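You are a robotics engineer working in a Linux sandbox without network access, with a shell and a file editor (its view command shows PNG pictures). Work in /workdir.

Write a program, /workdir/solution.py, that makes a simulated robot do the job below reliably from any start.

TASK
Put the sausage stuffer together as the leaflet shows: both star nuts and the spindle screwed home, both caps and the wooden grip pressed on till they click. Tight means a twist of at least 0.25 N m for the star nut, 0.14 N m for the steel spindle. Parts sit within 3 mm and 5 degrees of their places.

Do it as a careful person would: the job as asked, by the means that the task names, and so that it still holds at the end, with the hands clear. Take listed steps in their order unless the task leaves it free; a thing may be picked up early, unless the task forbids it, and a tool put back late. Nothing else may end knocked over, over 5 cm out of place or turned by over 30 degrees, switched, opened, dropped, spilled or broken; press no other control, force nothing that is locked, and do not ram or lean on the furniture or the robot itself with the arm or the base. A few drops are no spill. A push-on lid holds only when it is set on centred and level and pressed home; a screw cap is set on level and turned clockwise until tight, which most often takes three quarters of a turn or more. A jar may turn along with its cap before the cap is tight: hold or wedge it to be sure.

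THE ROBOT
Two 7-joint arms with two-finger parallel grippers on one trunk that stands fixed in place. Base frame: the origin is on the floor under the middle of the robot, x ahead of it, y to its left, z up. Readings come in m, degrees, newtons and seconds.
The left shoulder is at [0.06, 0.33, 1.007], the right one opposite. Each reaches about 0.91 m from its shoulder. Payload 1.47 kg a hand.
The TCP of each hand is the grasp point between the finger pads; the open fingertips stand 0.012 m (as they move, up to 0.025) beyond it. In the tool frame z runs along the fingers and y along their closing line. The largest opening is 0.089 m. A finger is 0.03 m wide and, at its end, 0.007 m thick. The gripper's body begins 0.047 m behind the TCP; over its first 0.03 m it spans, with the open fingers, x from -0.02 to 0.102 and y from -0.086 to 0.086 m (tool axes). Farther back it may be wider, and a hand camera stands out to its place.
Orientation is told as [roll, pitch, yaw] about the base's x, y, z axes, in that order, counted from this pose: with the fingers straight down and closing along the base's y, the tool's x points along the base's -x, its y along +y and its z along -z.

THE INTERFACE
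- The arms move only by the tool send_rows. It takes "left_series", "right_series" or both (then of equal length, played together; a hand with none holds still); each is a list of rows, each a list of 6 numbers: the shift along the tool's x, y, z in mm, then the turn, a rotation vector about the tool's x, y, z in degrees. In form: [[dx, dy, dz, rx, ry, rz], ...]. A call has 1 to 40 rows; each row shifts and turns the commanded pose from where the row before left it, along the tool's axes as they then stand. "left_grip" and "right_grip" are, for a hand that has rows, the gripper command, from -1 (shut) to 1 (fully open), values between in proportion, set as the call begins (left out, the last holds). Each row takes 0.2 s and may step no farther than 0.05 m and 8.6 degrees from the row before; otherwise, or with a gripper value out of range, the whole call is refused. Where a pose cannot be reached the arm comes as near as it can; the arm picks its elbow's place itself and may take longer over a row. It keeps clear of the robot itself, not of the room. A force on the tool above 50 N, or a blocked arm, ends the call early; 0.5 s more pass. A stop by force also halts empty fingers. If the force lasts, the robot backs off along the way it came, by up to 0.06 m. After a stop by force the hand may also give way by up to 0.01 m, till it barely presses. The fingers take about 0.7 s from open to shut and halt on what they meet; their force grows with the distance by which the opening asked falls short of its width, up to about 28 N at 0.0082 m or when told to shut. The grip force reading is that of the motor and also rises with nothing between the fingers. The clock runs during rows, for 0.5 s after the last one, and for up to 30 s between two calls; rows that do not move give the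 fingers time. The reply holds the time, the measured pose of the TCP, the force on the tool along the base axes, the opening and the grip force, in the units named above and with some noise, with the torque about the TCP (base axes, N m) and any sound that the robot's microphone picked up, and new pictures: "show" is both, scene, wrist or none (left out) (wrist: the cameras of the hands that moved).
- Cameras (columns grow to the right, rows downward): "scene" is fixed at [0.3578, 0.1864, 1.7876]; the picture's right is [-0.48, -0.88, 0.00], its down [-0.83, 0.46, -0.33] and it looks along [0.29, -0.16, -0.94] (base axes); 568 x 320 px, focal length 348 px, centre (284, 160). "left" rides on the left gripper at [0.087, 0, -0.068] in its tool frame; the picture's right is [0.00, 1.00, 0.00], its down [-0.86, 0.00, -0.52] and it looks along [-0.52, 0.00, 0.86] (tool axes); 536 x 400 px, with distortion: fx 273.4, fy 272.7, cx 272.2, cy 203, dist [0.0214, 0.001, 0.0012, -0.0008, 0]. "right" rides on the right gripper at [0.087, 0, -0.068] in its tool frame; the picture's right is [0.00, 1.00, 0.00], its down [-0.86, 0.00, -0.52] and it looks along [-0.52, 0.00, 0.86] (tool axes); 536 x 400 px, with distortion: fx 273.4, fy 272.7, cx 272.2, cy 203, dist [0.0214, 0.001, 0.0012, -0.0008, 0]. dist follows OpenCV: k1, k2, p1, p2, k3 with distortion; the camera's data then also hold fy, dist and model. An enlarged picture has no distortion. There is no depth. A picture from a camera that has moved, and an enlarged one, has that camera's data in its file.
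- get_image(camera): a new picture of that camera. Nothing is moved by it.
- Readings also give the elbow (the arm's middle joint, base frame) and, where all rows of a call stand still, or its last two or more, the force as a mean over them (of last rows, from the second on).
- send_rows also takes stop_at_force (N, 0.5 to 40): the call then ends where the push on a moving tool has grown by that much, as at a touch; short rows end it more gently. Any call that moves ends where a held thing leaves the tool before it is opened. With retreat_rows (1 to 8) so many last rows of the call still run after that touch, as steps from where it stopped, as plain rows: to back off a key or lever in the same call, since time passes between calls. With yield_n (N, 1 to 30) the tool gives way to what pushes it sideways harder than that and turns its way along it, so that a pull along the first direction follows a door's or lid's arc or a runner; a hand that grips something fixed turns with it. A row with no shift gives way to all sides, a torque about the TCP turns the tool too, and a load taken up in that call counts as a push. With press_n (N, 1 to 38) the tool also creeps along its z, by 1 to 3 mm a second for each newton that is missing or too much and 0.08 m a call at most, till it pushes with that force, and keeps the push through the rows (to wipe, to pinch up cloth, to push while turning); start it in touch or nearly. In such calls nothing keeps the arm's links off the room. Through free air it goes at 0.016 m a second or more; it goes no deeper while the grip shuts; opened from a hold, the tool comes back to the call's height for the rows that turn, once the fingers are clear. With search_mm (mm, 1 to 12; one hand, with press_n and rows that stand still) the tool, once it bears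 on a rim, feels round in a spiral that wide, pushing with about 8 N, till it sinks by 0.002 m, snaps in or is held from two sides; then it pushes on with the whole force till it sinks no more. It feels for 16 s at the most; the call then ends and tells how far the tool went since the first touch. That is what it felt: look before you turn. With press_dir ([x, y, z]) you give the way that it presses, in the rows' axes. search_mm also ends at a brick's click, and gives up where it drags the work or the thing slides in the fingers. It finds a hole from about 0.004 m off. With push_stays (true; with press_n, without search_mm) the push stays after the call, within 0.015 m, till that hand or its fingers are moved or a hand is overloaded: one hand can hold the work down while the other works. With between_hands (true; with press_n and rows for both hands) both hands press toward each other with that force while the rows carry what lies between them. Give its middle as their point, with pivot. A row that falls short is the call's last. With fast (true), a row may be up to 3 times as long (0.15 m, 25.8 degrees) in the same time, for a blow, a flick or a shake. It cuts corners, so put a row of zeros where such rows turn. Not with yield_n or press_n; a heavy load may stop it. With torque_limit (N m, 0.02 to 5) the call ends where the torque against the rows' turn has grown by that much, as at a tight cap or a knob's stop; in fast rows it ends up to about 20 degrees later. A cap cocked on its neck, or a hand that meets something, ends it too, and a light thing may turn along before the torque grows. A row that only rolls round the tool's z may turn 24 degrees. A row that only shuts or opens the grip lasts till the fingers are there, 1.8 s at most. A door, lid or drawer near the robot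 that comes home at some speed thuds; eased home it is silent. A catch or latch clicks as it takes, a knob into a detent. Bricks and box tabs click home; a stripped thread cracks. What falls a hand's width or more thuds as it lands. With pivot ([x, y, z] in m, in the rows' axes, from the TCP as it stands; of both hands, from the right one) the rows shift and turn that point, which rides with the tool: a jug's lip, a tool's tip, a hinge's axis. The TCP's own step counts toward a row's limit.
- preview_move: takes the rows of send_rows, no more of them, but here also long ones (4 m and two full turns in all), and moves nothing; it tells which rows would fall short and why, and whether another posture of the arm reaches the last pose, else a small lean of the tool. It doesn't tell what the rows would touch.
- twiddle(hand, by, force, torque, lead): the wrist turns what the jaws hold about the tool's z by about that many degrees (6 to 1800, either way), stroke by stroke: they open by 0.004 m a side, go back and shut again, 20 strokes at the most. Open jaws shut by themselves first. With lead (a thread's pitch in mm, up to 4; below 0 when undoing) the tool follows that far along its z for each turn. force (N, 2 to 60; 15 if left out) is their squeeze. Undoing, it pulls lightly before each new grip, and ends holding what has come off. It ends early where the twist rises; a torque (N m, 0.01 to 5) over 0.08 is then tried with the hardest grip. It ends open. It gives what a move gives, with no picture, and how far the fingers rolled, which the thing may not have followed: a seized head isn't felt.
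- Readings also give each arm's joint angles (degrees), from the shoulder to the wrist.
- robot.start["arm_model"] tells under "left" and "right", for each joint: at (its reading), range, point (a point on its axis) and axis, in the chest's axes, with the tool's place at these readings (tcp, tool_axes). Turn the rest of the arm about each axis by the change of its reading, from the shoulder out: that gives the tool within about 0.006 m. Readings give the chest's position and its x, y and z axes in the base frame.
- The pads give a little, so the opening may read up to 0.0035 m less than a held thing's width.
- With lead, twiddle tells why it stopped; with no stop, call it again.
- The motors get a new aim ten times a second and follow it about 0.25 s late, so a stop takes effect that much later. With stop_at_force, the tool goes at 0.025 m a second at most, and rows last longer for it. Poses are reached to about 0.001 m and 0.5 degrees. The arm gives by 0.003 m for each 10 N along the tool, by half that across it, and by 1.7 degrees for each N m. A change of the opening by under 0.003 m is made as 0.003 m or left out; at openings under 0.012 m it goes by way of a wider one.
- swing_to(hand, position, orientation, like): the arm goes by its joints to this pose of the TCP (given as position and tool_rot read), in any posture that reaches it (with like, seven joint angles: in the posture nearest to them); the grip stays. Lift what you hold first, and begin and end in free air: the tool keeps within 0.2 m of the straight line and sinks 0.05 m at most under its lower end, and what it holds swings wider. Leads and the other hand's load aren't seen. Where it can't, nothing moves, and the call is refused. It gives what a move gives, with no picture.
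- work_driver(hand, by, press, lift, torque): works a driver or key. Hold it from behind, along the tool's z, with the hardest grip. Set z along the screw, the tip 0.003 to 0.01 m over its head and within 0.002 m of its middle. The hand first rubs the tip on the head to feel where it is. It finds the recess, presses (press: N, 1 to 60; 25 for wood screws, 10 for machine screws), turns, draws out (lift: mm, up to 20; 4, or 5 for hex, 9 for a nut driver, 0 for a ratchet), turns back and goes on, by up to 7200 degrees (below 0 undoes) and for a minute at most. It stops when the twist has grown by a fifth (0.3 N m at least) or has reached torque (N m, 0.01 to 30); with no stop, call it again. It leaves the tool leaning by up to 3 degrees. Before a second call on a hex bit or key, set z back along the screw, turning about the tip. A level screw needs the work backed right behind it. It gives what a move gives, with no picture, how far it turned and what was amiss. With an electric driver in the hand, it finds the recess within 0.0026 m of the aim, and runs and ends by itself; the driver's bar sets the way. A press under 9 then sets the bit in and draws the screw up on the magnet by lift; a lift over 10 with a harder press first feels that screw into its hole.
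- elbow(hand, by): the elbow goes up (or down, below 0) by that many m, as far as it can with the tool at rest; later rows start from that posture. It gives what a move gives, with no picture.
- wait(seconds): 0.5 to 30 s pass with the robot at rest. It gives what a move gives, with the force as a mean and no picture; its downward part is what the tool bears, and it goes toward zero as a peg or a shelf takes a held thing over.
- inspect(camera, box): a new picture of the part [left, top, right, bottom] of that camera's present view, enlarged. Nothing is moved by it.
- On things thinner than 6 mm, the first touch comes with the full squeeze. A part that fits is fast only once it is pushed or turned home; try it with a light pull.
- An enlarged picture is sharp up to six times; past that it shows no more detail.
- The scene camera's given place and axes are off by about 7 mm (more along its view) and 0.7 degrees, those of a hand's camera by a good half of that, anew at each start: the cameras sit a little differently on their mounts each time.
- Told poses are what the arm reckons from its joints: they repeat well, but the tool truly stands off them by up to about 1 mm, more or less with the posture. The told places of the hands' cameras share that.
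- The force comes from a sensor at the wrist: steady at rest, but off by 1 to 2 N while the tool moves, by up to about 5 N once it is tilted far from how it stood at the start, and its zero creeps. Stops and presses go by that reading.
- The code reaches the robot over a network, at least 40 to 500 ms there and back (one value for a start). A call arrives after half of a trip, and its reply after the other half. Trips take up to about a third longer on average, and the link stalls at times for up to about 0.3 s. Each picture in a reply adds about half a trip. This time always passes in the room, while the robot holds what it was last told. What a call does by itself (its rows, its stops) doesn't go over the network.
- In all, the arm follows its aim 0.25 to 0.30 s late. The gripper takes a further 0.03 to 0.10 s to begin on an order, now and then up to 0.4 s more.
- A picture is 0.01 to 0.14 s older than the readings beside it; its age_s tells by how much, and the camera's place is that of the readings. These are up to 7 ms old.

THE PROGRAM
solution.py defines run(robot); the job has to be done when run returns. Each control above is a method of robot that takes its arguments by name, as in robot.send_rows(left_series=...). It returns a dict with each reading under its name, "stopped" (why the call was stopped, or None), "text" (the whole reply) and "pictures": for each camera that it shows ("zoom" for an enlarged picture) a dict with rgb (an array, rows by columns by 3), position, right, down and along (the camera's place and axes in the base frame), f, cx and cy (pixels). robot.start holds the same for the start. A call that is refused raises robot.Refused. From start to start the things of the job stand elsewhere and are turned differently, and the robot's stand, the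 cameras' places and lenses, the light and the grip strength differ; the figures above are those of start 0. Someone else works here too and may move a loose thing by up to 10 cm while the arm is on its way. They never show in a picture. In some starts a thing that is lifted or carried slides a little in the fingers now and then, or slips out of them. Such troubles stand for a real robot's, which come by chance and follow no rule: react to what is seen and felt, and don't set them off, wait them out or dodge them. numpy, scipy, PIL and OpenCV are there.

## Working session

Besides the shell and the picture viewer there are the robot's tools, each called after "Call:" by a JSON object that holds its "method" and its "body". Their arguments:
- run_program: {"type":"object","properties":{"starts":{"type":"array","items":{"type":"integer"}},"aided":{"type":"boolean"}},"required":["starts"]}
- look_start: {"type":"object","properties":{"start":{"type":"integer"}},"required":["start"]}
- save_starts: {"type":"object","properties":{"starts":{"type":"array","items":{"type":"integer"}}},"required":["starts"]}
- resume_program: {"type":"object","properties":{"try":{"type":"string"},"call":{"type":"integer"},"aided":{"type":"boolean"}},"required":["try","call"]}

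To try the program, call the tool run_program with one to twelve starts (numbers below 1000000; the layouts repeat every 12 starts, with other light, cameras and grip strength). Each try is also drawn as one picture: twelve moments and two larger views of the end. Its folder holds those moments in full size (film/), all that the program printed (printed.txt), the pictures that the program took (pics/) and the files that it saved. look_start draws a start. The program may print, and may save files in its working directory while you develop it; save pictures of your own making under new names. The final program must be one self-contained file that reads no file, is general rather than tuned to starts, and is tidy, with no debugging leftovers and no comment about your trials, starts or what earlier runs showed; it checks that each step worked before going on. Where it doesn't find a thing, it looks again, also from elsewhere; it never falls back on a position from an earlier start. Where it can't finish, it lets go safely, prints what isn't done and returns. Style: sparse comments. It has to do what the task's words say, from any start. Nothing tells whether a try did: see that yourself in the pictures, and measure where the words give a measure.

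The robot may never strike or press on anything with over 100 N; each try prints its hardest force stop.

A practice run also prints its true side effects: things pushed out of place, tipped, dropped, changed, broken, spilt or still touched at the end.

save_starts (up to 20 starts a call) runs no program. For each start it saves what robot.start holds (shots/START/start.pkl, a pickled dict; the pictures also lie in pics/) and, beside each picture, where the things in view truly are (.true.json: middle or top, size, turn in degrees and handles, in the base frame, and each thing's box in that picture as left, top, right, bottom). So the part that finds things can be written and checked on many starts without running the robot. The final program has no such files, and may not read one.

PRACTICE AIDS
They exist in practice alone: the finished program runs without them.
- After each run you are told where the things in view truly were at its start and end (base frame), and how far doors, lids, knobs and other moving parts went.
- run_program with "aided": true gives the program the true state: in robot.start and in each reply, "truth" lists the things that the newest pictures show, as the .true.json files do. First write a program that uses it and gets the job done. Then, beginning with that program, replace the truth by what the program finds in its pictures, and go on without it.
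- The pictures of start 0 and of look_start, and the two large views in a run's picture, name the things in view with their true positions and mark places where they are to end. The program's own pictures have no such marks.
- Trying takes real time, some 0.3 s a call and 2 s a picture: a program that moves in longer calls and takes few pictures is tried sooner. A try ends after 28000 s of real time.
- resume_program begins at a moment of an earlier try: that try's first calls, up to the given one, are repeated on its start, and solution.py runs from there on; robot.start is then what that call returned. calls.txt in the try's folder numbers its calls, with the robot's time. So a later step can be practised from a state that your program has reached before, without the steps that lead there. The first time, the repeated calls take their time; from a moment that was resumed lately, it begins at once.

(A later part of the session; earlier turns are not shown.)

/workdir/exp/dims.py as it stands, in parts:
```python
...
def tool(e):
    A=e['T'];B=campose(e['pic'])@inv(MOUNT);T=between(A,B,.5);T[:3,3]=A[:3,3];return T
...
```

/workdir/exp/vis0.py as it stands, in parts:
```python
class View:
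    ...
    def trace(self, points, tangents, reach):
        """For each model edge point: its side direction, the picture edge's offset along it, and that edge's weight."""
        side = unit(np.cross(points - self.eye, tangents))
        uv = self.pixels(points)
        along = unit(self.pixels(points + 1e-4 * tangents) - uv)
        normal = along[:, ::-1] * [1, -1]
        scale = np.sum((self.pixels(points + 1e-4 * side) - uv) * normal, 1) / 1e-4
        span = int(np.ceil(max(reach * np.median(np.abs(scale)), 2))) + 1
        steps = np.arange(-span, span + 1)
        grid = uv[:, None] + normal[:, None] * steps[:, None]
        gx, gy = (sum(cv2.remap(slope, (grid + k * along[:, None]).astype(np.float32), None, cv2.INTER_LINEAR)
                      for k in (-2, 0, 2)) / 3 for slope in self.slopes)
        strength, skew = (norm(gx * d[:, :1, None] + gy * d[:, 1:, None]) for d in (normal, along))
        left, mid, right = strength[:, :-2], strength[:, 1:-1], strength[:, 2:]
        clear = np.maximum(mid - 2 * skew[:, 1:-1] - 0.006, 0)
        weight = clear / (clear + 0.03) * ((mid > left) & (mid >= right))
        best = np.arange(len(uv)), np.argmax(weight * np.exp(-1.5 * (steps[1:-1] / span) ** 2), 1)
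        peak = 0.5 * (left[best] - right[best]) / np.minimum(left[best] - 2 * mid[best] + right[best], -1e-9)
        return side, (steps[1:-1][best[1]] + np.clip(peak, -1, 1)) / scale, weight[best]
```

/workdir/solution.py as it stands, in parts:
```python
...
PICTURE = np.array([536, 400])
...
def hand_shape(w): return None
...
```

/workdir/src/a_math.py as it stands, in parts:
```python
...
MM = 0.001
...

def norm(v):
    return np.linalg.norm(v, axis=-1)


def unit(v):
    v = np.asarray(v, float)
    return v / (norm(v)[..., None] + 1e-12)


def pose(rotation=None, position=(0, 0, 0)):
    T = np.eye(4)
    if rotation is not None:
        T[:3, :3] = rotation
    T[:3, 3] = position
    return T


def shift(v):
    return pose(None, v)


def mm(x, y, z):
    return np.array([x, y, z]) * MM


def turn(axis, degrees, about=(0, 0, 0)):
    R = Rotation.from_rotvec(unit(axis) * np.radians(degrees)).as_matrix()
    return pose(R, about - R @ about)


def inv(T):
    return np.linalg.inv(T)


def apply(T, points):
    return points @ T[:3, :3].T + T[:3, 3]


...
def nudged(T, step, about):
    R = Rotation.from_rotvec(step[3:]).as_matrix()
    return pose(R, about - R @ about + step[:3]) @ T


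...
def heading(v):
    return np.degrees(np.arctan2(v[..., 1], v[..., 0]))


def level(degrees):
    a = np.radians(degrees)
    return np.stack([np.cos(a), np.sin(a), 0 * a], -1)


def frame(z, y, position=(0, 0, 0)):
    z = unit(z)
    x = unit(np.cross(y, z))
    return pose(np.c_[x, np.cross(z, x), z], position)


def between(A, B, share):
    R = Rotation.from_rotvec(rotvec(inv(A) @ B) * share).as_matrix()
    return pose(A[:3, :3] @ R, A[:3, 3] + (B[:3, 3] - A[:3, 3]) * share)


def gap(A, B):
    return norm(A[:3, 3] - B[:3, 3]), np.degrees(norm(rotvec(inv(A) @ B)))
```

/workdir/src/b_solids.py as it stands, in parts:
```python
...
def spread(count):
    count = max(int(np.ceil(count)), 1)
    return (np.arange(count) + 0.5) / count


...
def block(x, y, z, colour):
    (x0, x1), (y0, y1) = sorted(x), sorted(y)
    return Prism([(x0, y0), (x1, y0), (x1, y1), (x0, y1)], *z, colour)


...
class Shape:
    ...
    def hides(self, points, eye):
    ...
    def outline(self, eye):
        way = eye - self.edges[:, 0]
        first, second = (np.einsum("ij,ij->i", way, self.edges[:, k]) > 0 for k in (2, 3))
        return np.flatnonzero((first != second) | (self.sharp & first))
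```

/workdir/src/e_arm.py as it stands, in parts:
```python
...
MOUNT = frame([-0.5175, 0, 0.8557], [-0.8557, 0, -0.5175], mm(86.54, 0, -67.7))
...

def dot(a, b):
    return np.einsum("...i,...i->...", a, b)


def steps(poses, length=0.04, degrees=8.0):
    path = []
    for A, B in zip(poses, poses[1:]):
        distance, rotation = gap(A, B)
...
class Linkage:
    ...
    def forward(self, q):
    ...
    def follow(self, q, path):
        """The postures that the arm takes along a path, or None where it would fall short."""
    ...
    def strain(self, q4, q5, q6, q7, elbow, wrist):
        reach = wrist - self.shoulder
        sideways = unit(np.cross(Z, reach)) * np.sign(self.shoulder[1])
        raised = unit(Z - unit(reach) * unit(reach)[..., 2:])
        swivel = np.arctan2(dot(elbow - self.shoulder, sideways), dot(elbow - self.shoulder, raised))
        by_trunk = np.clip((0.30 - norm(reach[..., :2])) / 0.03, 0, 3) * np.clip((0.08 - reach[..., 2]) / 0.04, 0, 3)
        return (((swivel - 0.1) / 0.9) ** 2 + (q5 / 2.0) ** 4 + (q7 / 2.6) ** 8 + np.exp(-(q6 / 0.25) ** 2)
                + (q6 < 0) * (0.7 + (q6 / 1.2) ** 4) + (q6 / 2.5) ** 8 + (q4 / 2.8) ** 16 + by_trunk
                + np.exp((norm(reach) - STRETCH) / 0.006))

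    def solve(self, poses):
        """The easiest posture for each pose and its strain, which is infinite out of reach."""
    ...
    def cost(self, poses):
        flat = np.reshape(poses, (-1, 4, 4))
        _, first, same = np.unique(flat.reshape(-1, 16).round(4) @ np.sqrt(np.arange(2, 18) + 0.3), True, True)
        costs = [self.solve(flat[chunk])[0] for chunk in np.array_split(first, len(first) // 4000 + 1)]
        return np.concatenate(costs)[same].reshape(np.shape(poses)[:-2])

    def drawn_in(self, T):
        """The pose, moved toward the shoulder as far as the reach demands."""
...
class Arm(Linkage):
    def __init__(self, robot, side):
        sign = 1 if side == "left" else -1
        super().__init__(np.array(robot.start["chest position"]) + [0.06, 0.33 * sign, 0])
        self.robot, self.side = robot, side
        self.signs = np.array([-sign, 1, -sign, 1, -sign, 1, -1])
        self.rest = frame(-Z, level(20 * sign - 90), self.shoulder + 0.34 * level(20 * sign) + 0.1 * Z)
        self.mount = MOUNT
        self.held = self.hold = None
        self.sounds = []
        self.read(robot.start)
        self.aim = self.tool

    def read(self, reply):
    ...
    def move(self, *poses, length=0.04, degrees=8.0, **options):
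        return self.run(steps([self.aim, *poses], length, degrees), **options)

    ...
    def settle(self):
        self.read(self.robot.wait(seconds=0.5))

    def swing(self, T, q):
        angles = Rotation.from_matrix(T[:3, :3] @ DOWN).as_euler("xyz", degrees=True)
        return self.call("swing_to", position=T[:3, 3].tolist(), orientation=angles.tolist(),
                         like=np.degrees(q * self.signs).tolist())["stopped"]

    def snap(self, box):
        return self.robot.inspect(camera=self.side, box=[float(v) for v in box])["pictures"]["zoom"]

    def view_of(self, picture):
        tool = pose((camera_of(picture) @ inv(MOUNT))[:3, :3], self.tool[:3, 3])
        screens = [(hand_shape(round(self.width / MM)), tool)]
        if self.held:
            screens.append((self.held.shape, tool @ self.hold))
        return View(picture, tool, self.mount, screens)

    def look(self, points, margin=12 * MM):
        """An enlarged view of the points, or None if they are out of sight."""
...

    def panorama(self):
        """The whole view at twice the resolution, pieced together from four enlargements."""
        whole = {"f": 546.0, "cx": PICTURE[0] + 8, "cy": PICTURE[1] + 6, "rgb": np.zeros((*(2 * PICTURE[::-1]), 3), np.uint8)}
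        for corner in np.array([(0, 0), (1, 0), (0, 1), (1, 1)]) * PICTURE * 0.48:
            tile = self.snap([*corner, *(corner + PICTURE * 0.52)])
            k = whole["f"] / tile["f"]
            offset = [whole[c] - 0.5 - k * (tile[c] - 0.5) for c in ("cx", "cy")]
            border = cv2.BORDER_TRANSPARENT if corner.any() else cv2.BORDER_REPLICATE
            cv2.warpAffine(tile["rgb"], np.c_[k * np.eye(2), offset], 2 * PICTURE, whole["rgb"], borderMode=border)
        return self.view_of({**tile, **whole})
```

View /workdir/v/a.png

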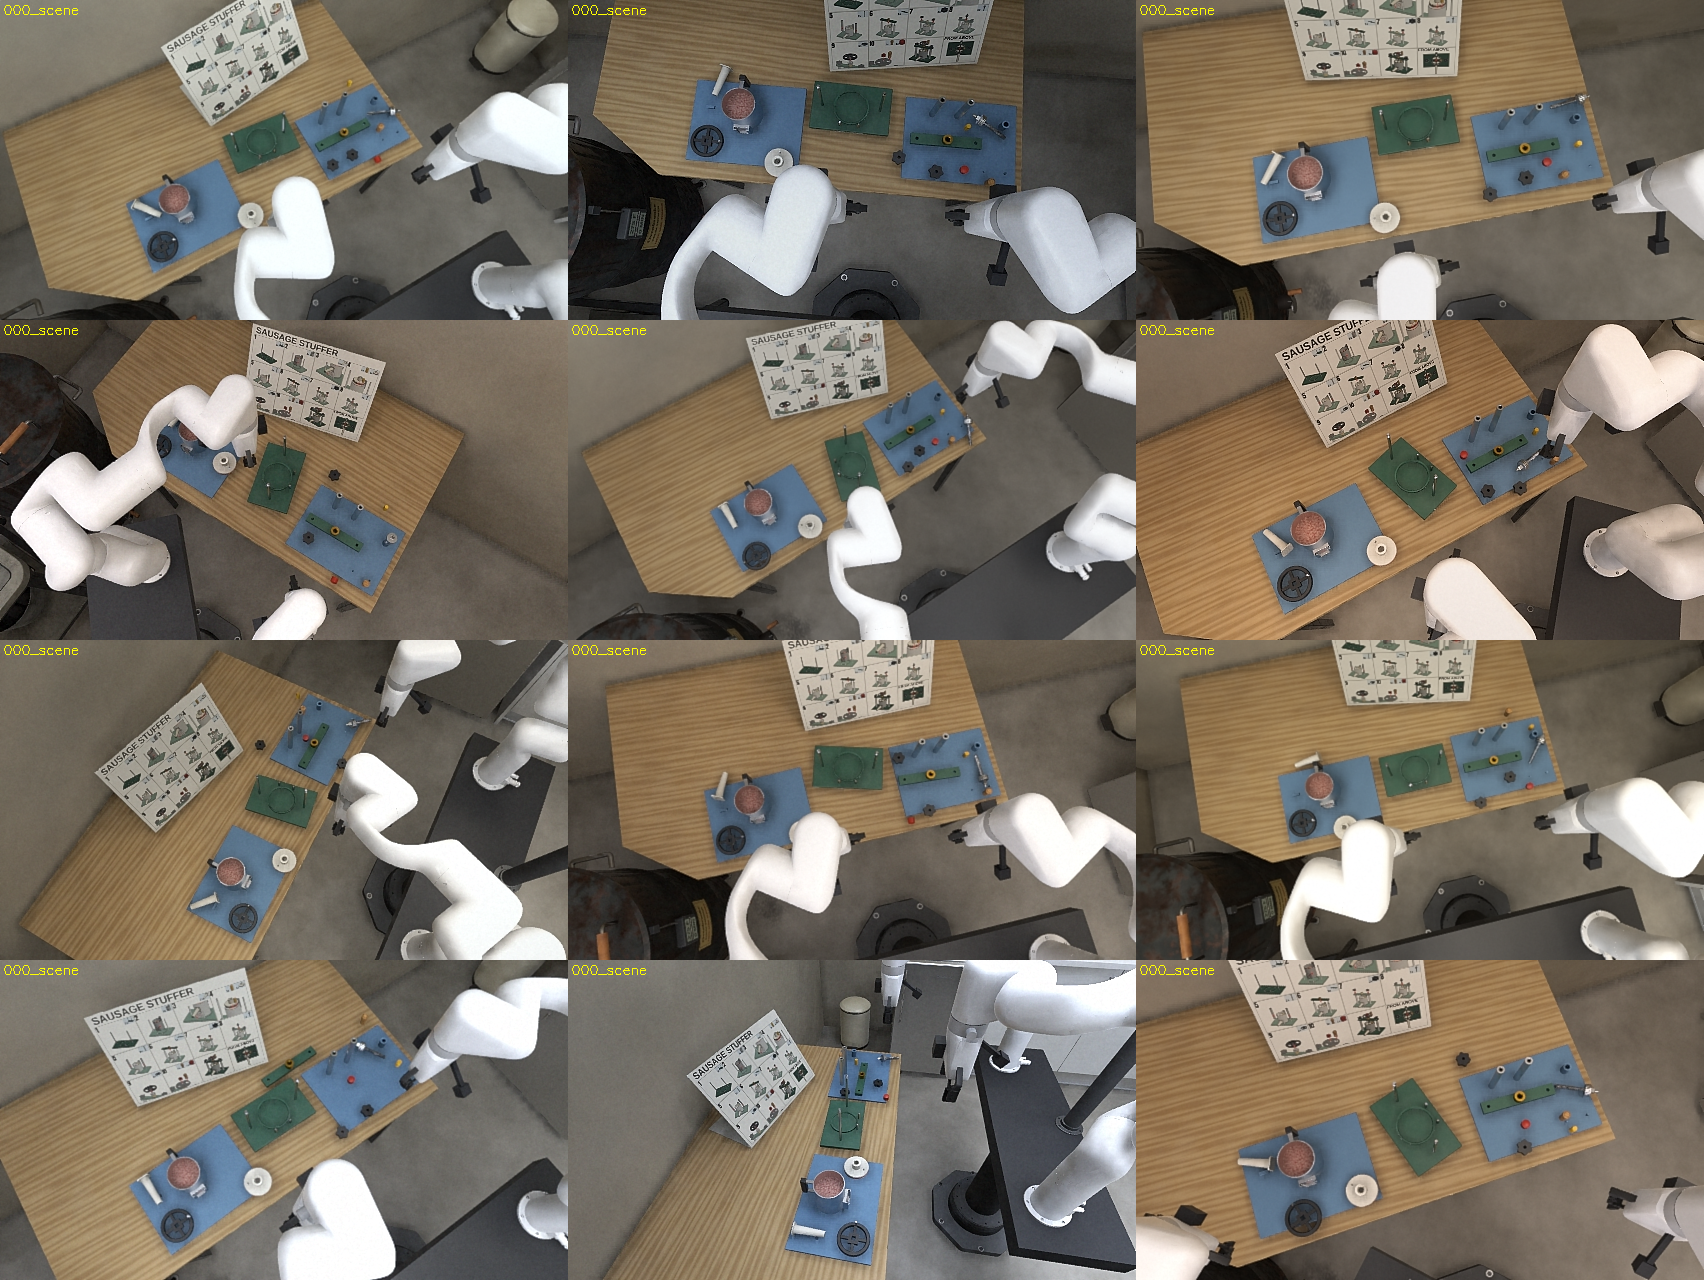

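```bash
cd /workdir && cat > src/d_vision.py <<'EOF'
# ---------------------------------------------------------------- pictures

def camera_of(picture):
    return frame(picture["along"], picture["down"], picture["position"])


def thinned(items, most):
    return items if len(items) <= most else items[(spread(most) * len(items)).astype(int)]


def slopes_of(rgb):
    soft = cv2.GaussianBlur(rgb.astype(np.float32), (0, 0), 0.9)
    light = cv2.blur(soft.mean(2), (21, 21))[..., None] + 30
    return [cv2.Sobel(soft, -1, dx, 1 - dx, scale=1 / 8) / light for dx in (1, 0)]


class View:
    """A picture with its camera, and the (shape, pose) pairs that always stand in its way."""

    def __init__(self, picture, camera, screens=()):
        self.rgb, self.f = picture["rgb"], picture["f"]
        self.centre = np.array([picture["cx"], picture["cy"]]) - 0.5
        self.camera, self.screens = camera, list(screens)
        self.size = np.array(self.rgb.shape[1::-1])
        self.slopes = slopes_of(self.rgb)
        self.maps = self.tones = None

    @property
    def eye(self):
        return self.camera[:3, 3]

    def pixels(self, points):
        p = (points - self.eye) @ self.camera[:3, :3]
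        return self.centre + self.f * p[..., :2] / np.maximum(p[..., 2:], MM)

    def ground(self, pixels, height):
        rays = np.c_[(pixels - self.centre) / self.f, np.ones(len(pixels))] @ self.camera[:3, :3].T
        return self.eye + rays * (height - self.eye[2]) / np.minimum(rays[:, 2:], -0.05)

    def lookup(self, image, points):
        uv = np.clip(self.pixels(points) + 0.5, 0, self.size - 1).astype(int)
        return image[uv[..., 1], uv[..., 0]]

    def shows(self, points, screens=()):
        uv = self.pixels(points)
        seen = ((uv > 4) & (uv < self.size - 5)).all(1)
        for shape, T in [*screens, *self.screens]:
            if seen.any():
                back = inv(T)
                seen[seen] = ~shape.hides(apply(back, points[seen]), apply(back, self.eye))
        return seen

    def edges(self, shape, T, screens=(), most=400):
        """Points and tangents of the shape's edges that this view shows, in the shape's frame."""
        rows = shape.edges[shape.outline(apply(inv(T), self.eye))]
        uv = self.pixels(apply(T, rows[:, 0]))
        rows = thinned(rows[((uv > 0) & (uv < self.size)).all(1)], most)
        lifted = apply(T, rows[:, 0] + 0.3 * MM * unit(rows[:, 2] + rows[:, 3]))
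        across = norm(np.cross(unit(lifted - self.eye), rows[:, 1] @ T[:3, :3].T)) > 0.2
        rows = rows[across & self.shows(lifted, [(shape, T), *screens])]
        return rows[:, 0], rows[:, 1]

    def trace(self, points, tangents, reach):
        """For each model edge point: its side direction, the picture edge's offset along it, and that edge's weight."""
        side = unit(np.cross(points - self.eye, tangents))
        uv = self.pixels(points)
        along = unit(self.pixels(points + 1e-4 * tangents) - uv)
        normal = along[:, ::-1] * [1, -1]
        scale = dot(self.pixels(points + 1e-4 * side) - uv, normal) / 1e-4 + 1e-9
        span = int(np.clip(np.ceil(reach * np.median(np.abs(scale))), 2, 60)) + 1
        paces = np.arange(-span, span + 1)
        grid = uv[:, None] + normal[:, None] * paces[:, None]
        gx, gy = (sum(cv2.remap(slope, (grid + k * along[:, None]).astype(np.float32), None, cv2.INTER_LINEAR)
                      for k in (-2, 0, 2)) / 3 for slope in self.slopes)
        strength, skew = (norm(gx * d[:, :1, None] + gy * d[:, 1:, None]) for d in (normal, along))
        left, mid, right = strength[:, :-2], strength[:, 1:-1], strength[:, 2:]
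        clear = np.maximum(mid - 2 * skew[:, 1:-1] - 0.006, 0)
        weight = clear / (clear + 0.02) * ((mid > left) & (mid >= right))
        best = np.arange(len(uv)), np.argmax(weight * np.exp(-1.5 * (paces[1:-1] / span) ** 2), 1)
        peak = 0.5 * (left[best] - right[best]) / np.minimum(left[best] - 2 * mid[best] + right[best], -1e-9)
        return side, (paces[1:-1][best[1]] + np.clip(peak, -1, 1)) / scale, weight[best]

    def response(self, points, tangents, offsets):
        """For each offset: the summed strength of like-running picture edges near the shifted points."""
        if self.maps is None:
            size = self.size * min(1.0, np.median(norm(points - self.eye)) / (self.f * 0.5 * MM))
            gx, gy = slopes_of(cv2.resize(self.rgb, size.astype(int), interpolation=cv2.INTER_AREA))
            maps = []
            for c, s, _ in level(np.arange(12) * 15.0).tolist():
                clear = np.maximum(norm(gy * c - gx * s) - 1.5 * norm(gx * c + gy * s) - 0.006, 0)
                maps.append(cv2.GaussianBlur(cv2.dilate(255 * clear / (clear + 0.03), None), (0, 0), 1.0))
            self.maps = np.array(maps).astype(np.uint8)
        size = np.array(self.maps.shape[:0:-1])
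        runs = np.round(heading(self.pixels(points + 1e-4 * tangents) - self.pixels(points)) / 15).astype(int) % 12
        uv = np.clip((self.pixels(points + offsets[:, None]) + 0.5) * (size / self.size), 0, size - 1).astype(int)
        return self.maps[runs, uv[..., 1], uv[..., 0]].sum(1) / 255


def scan(shape, T, offsets, views, screens=()):
    """The score and pose of the offset at which the shape's edges meet most picture edges."""
    total, count = np.zeros(len(offsets)), 15
    for view in views:
        points, tangents = view.edges(shape, T, screens, 120)
        if len(points):
            total += view.response(apply(T, points), tangents @ T[:3, :3].T, offsets)
            count += len(points)
    return total.max() / count, shift(offsets[total.argmax()]) @ T


def leeway(millimetres, degrees, axes=np.eye(4)):
    """How firmly a fit is held to its first guess: the standard deviations along and about the given axes."""
    both = np.kron(np.eye(2), axes[:3, :3])
    return both @ np.diag(np.r_[np.multiply(millimetres, MM), np.radians(degrees)] ** -2.0) @ both.T


def refine(group, views, firmness, screens=(), reaches=(3, 3, 2, 2, 1.2, 1.2, 0.7, 0.7)):
    """Fits a rigid group of (shape, pose) pairs to the picture edges. Gives its motion and its edges' support."""
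    about = apply(group[0][1], group[0][0].middle)
    state, support, found = np.zeros(6), 0.0, []
    for i, reach in enumerate(np.multiply(reaches, MM)):
        motion = nudged(np.eye(4), state, about)
        moved = [(shape, motion @ T) for shape, T in group]
        if i % 2 == 0:
            found = [(view, k, *view.edges(shape, T, [*moved[:k], *moved[k + 1:], *screens]))
                     for view in views for k, (shape, T) in enumerate(moved)]
        H, g, hits, count = firmness.copy(), -firmness @ state, 0.0, 5
        for view, k, points, tangents in found:
            if len(points):
                T = moved[k][1]
                points = apply(T, points)
                side, offset, weight = view.trace(points, tangents @ T[:3, :3].T, reach)
                pixel = norm(points - view.eye) / view.f
                weight = weight / (1 + (offset / np.maximum(reach / 2, 1.5 * pixel)) ** 2) ** 2
                hits, count = hits + weight.sum(), count + len(points)
                J = np.c_[side, np.cross(points - about - state[:3], side)]
                weight = weight / (0.3 * MM + pixel) ** 2
                H += J.T @ (J * weight[:, None])
                g += J.T @ (weight * offset)
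        state += np.linalg.solve(H, g)
        support = hits / count
    return nudged(np.eye(4), state, about), support


EOF
python3 - <<'EOF'
import re
p='/workdir/src/a_math.py';s=open(p).read()
s=s.replace('''def norm(v):
    return np.linalg.norm(v, axis=-1)
''','''def dot(a, b):
    return np.einsum("...i,...i->...", a, b)


def norm(v):
    return np.sqrt(dot(v, v))
''')
open(p,'w').write(s)
p='/workdir/src/e_arm.py';s=open(p).read()
s=s.replace('''def dot(a, b):
    return np.einsum("...i,...i->...", a, b)


''','')
s=s.replace("((swivel - 0.1) / 0.9)","((swivel - 0.03) / 0.9)")
s=s.replace("return View(picture, tool, self.mount, screens)","return View(picture, tool @ self.mount, screens)")
s=s.replace("hand_shape(round(self.width / MM))","finger_shape(round(self.width / MM))")
i=s.index("    def panorama")
s=s[:i]+'''    def panorama(self):
        """The whole view at twice the resolution, pieced together from four enlargements."""
        size = 2 * PICTURE - 40
        whole = {"f": 546.0, "cx": size[0] / 2 + 8, "cy": size[1] / 2 + 6}
        canvas = np.zeros((*size[::-1], 3), np.float32)
        filled = np.zeros(size[::-1], bool)
        for corner in np.array([(0, 0), (1, 0), (0, 1), (1, 1)]) * PICTURE * 0.48:
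            tile = self.snap([*corner, *(corner + PICTURE * 0.52)])
            k = whole["f"] / tile["f"]
            warp = np.c_[k * np.eye(2), [whole[c] - 0.5 - k * (tile[c] - 0.5) for c in ("cx", "cy")]]
            piece = cv2.warpAffine(tile["rgb"].astype(np.float32), warp, size, borderMode=cv2.BORDER_REPLICATE) + 1
            covers = cv2.warpAffine(np.ones(tile["rgb"].shape[:2]), warp, size) > 0.99
            if (covers & filled).any():
                piece *= canvas[covers & filled].mean(0) / piece[covers & filled].mean(0)
            canvas[covers] = piece[covers]
            filled |= covers
        return self.view_of({**tile, **whole, "rgb": np.clip(canvas, 0, 255).astype(np.uint8)})


'''
open(p,'w').write(s)
EOF
cat > src/c_parts.py <<'EOF'
from functools import lru_cache
def advance(width):
    """How far, in mm, the fingers have moved forward from fully open."""
    return np.sqrt(55 ** 2 - (width / 2 - 8.99) ** 2) - 42.04


@lru_cache(None)
def finger_shape(width):
    a, h = advance(width), width / 2
    boxes = [(13.88, h - 0.04, h + 1.17, a - 25, a + 10.91), (16.65, h + 1.17, h + 6.85, a - 26, a + 9.62),
             (8.66, h + 6.85, h + 13.8, a - 36, a + 1), (20, h + 2, h + 22, a - 45, a - 26)]
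    return Shape([block((-x, x), (s * y0, s * y1), z, "black") for x, y0, y1, *z in boxes for s in (-1, 1)])
EOF
cat > exp/e6.py <<'EOF'
import pickle
def run(robot):
    arms=[Arm(robot,'left'),Arm(robot,'right')];out=open('out.txt','w');log=[]
    def P(*a): print(*a,file=out,flush=True)
    def L(tag,a,v): log.append(dict(tag=tag,arm=a.side,pic=dict(rgb=v.rgb,f=v.f,cx=v.centre[0]+.5,cy=v.centre[1]+.5),T=v.screens[0][1],w=a.width))
    def go(a,T):
        c,q=a.solve(T);P('ik',gap(a.forward(q[0])[0],T))
        for mode in (0,1):
            path=steps([a.aim,T])
            if mode:
                path=steps([a.aim]+[pose(a.forward(a.q+(q[0]-a.q)*s)[0][:3,:3],between(a.aim,T,s)[:3,3]) for s in (.2,.4,.6,.8)]+[T])
            qs=a.follow(a.q,path)
            if qs and np.abs(qs[-1]-q[0])[3:].max()<1.0:
                a.run(path);P(mode,np.degrees(q[0]).round(),np.degrees(qs[-1]).round(),np.degrees(a.q).round(),gap(a.forward(a.q)[0],a.tool));return
        a.swing(T,q[0]);P('swing',np.degrees(q[0]).round(),np.degrees(a.q).round())
    for a in arms:
        up=a.aim.copy();up[2,3]=1.1;a.move(a.drawn_in(up))
    for a in sorted(arms,key=lambda a:-a.tool[1,3]*a.shoulder[1]): go(a,a.rest)
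    r=robot.get_image(camera='scene');log.append(dict(tag='scene',pic=r['pictures']['scene'],truth=r['truth']))
    b=[np.array(t['centre']) for n in ('canister board','press parts board') for t in r['truth']+robot.start['truth'] if t['name']==n];b=[b[0],b[-1]]
    last=None;far=np.cross(Z,unit(b[1]-b[0]))
    for s in (-.12,.2,.55,.85,1.12):
        tg=b[0]+(b[1]-b[0])*s-far*.04;tg[2]=.72
        C=[];pen=[]
        for az in range(0,360,15):
            for tilt in (1,10,20,30,40):
                for roll in range(-180,180,20):
                    z=level(az)*np.sin(np.radians(tilt))-Z*np.cos(np.radians(tilt))
                    C.append(frame(z,-level(az),tg-z*.43/-z[2])@turn(Z,roll)@inv(MOUNT));pen.append((tilt/20)**2+2*abs(C[-1][:3,1]@far))
        C=np.array(C);cs=np.array([a.cost(C)+pen for a in arms]);i,j=np.unravel_index(cs.argmin(),cs.shape);a=arms[i]
        if last and last is not a: go(last,last.rest)
        last=a;go(a,C[j]);a.settle();P(a.side,a.tool[:3,3],cs.min())
        L('pan',a,a.panorama())
        for sg in (-1,1):
            L('finger',a,a.look(apply(a.tool,np.array([mm(x,sg*y,z) for x in (-15,16) for y in (44,52) for z in (-18,12)])),.008))
    pickle.dump(log,open('log.pkl','wb'))
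EOF
cat src/a_math.py src/b_solids.py src/c_parts.py src/d_vision.py src/e_arm.py exp/e6.py > solution.py
```

```text
(no output)
```

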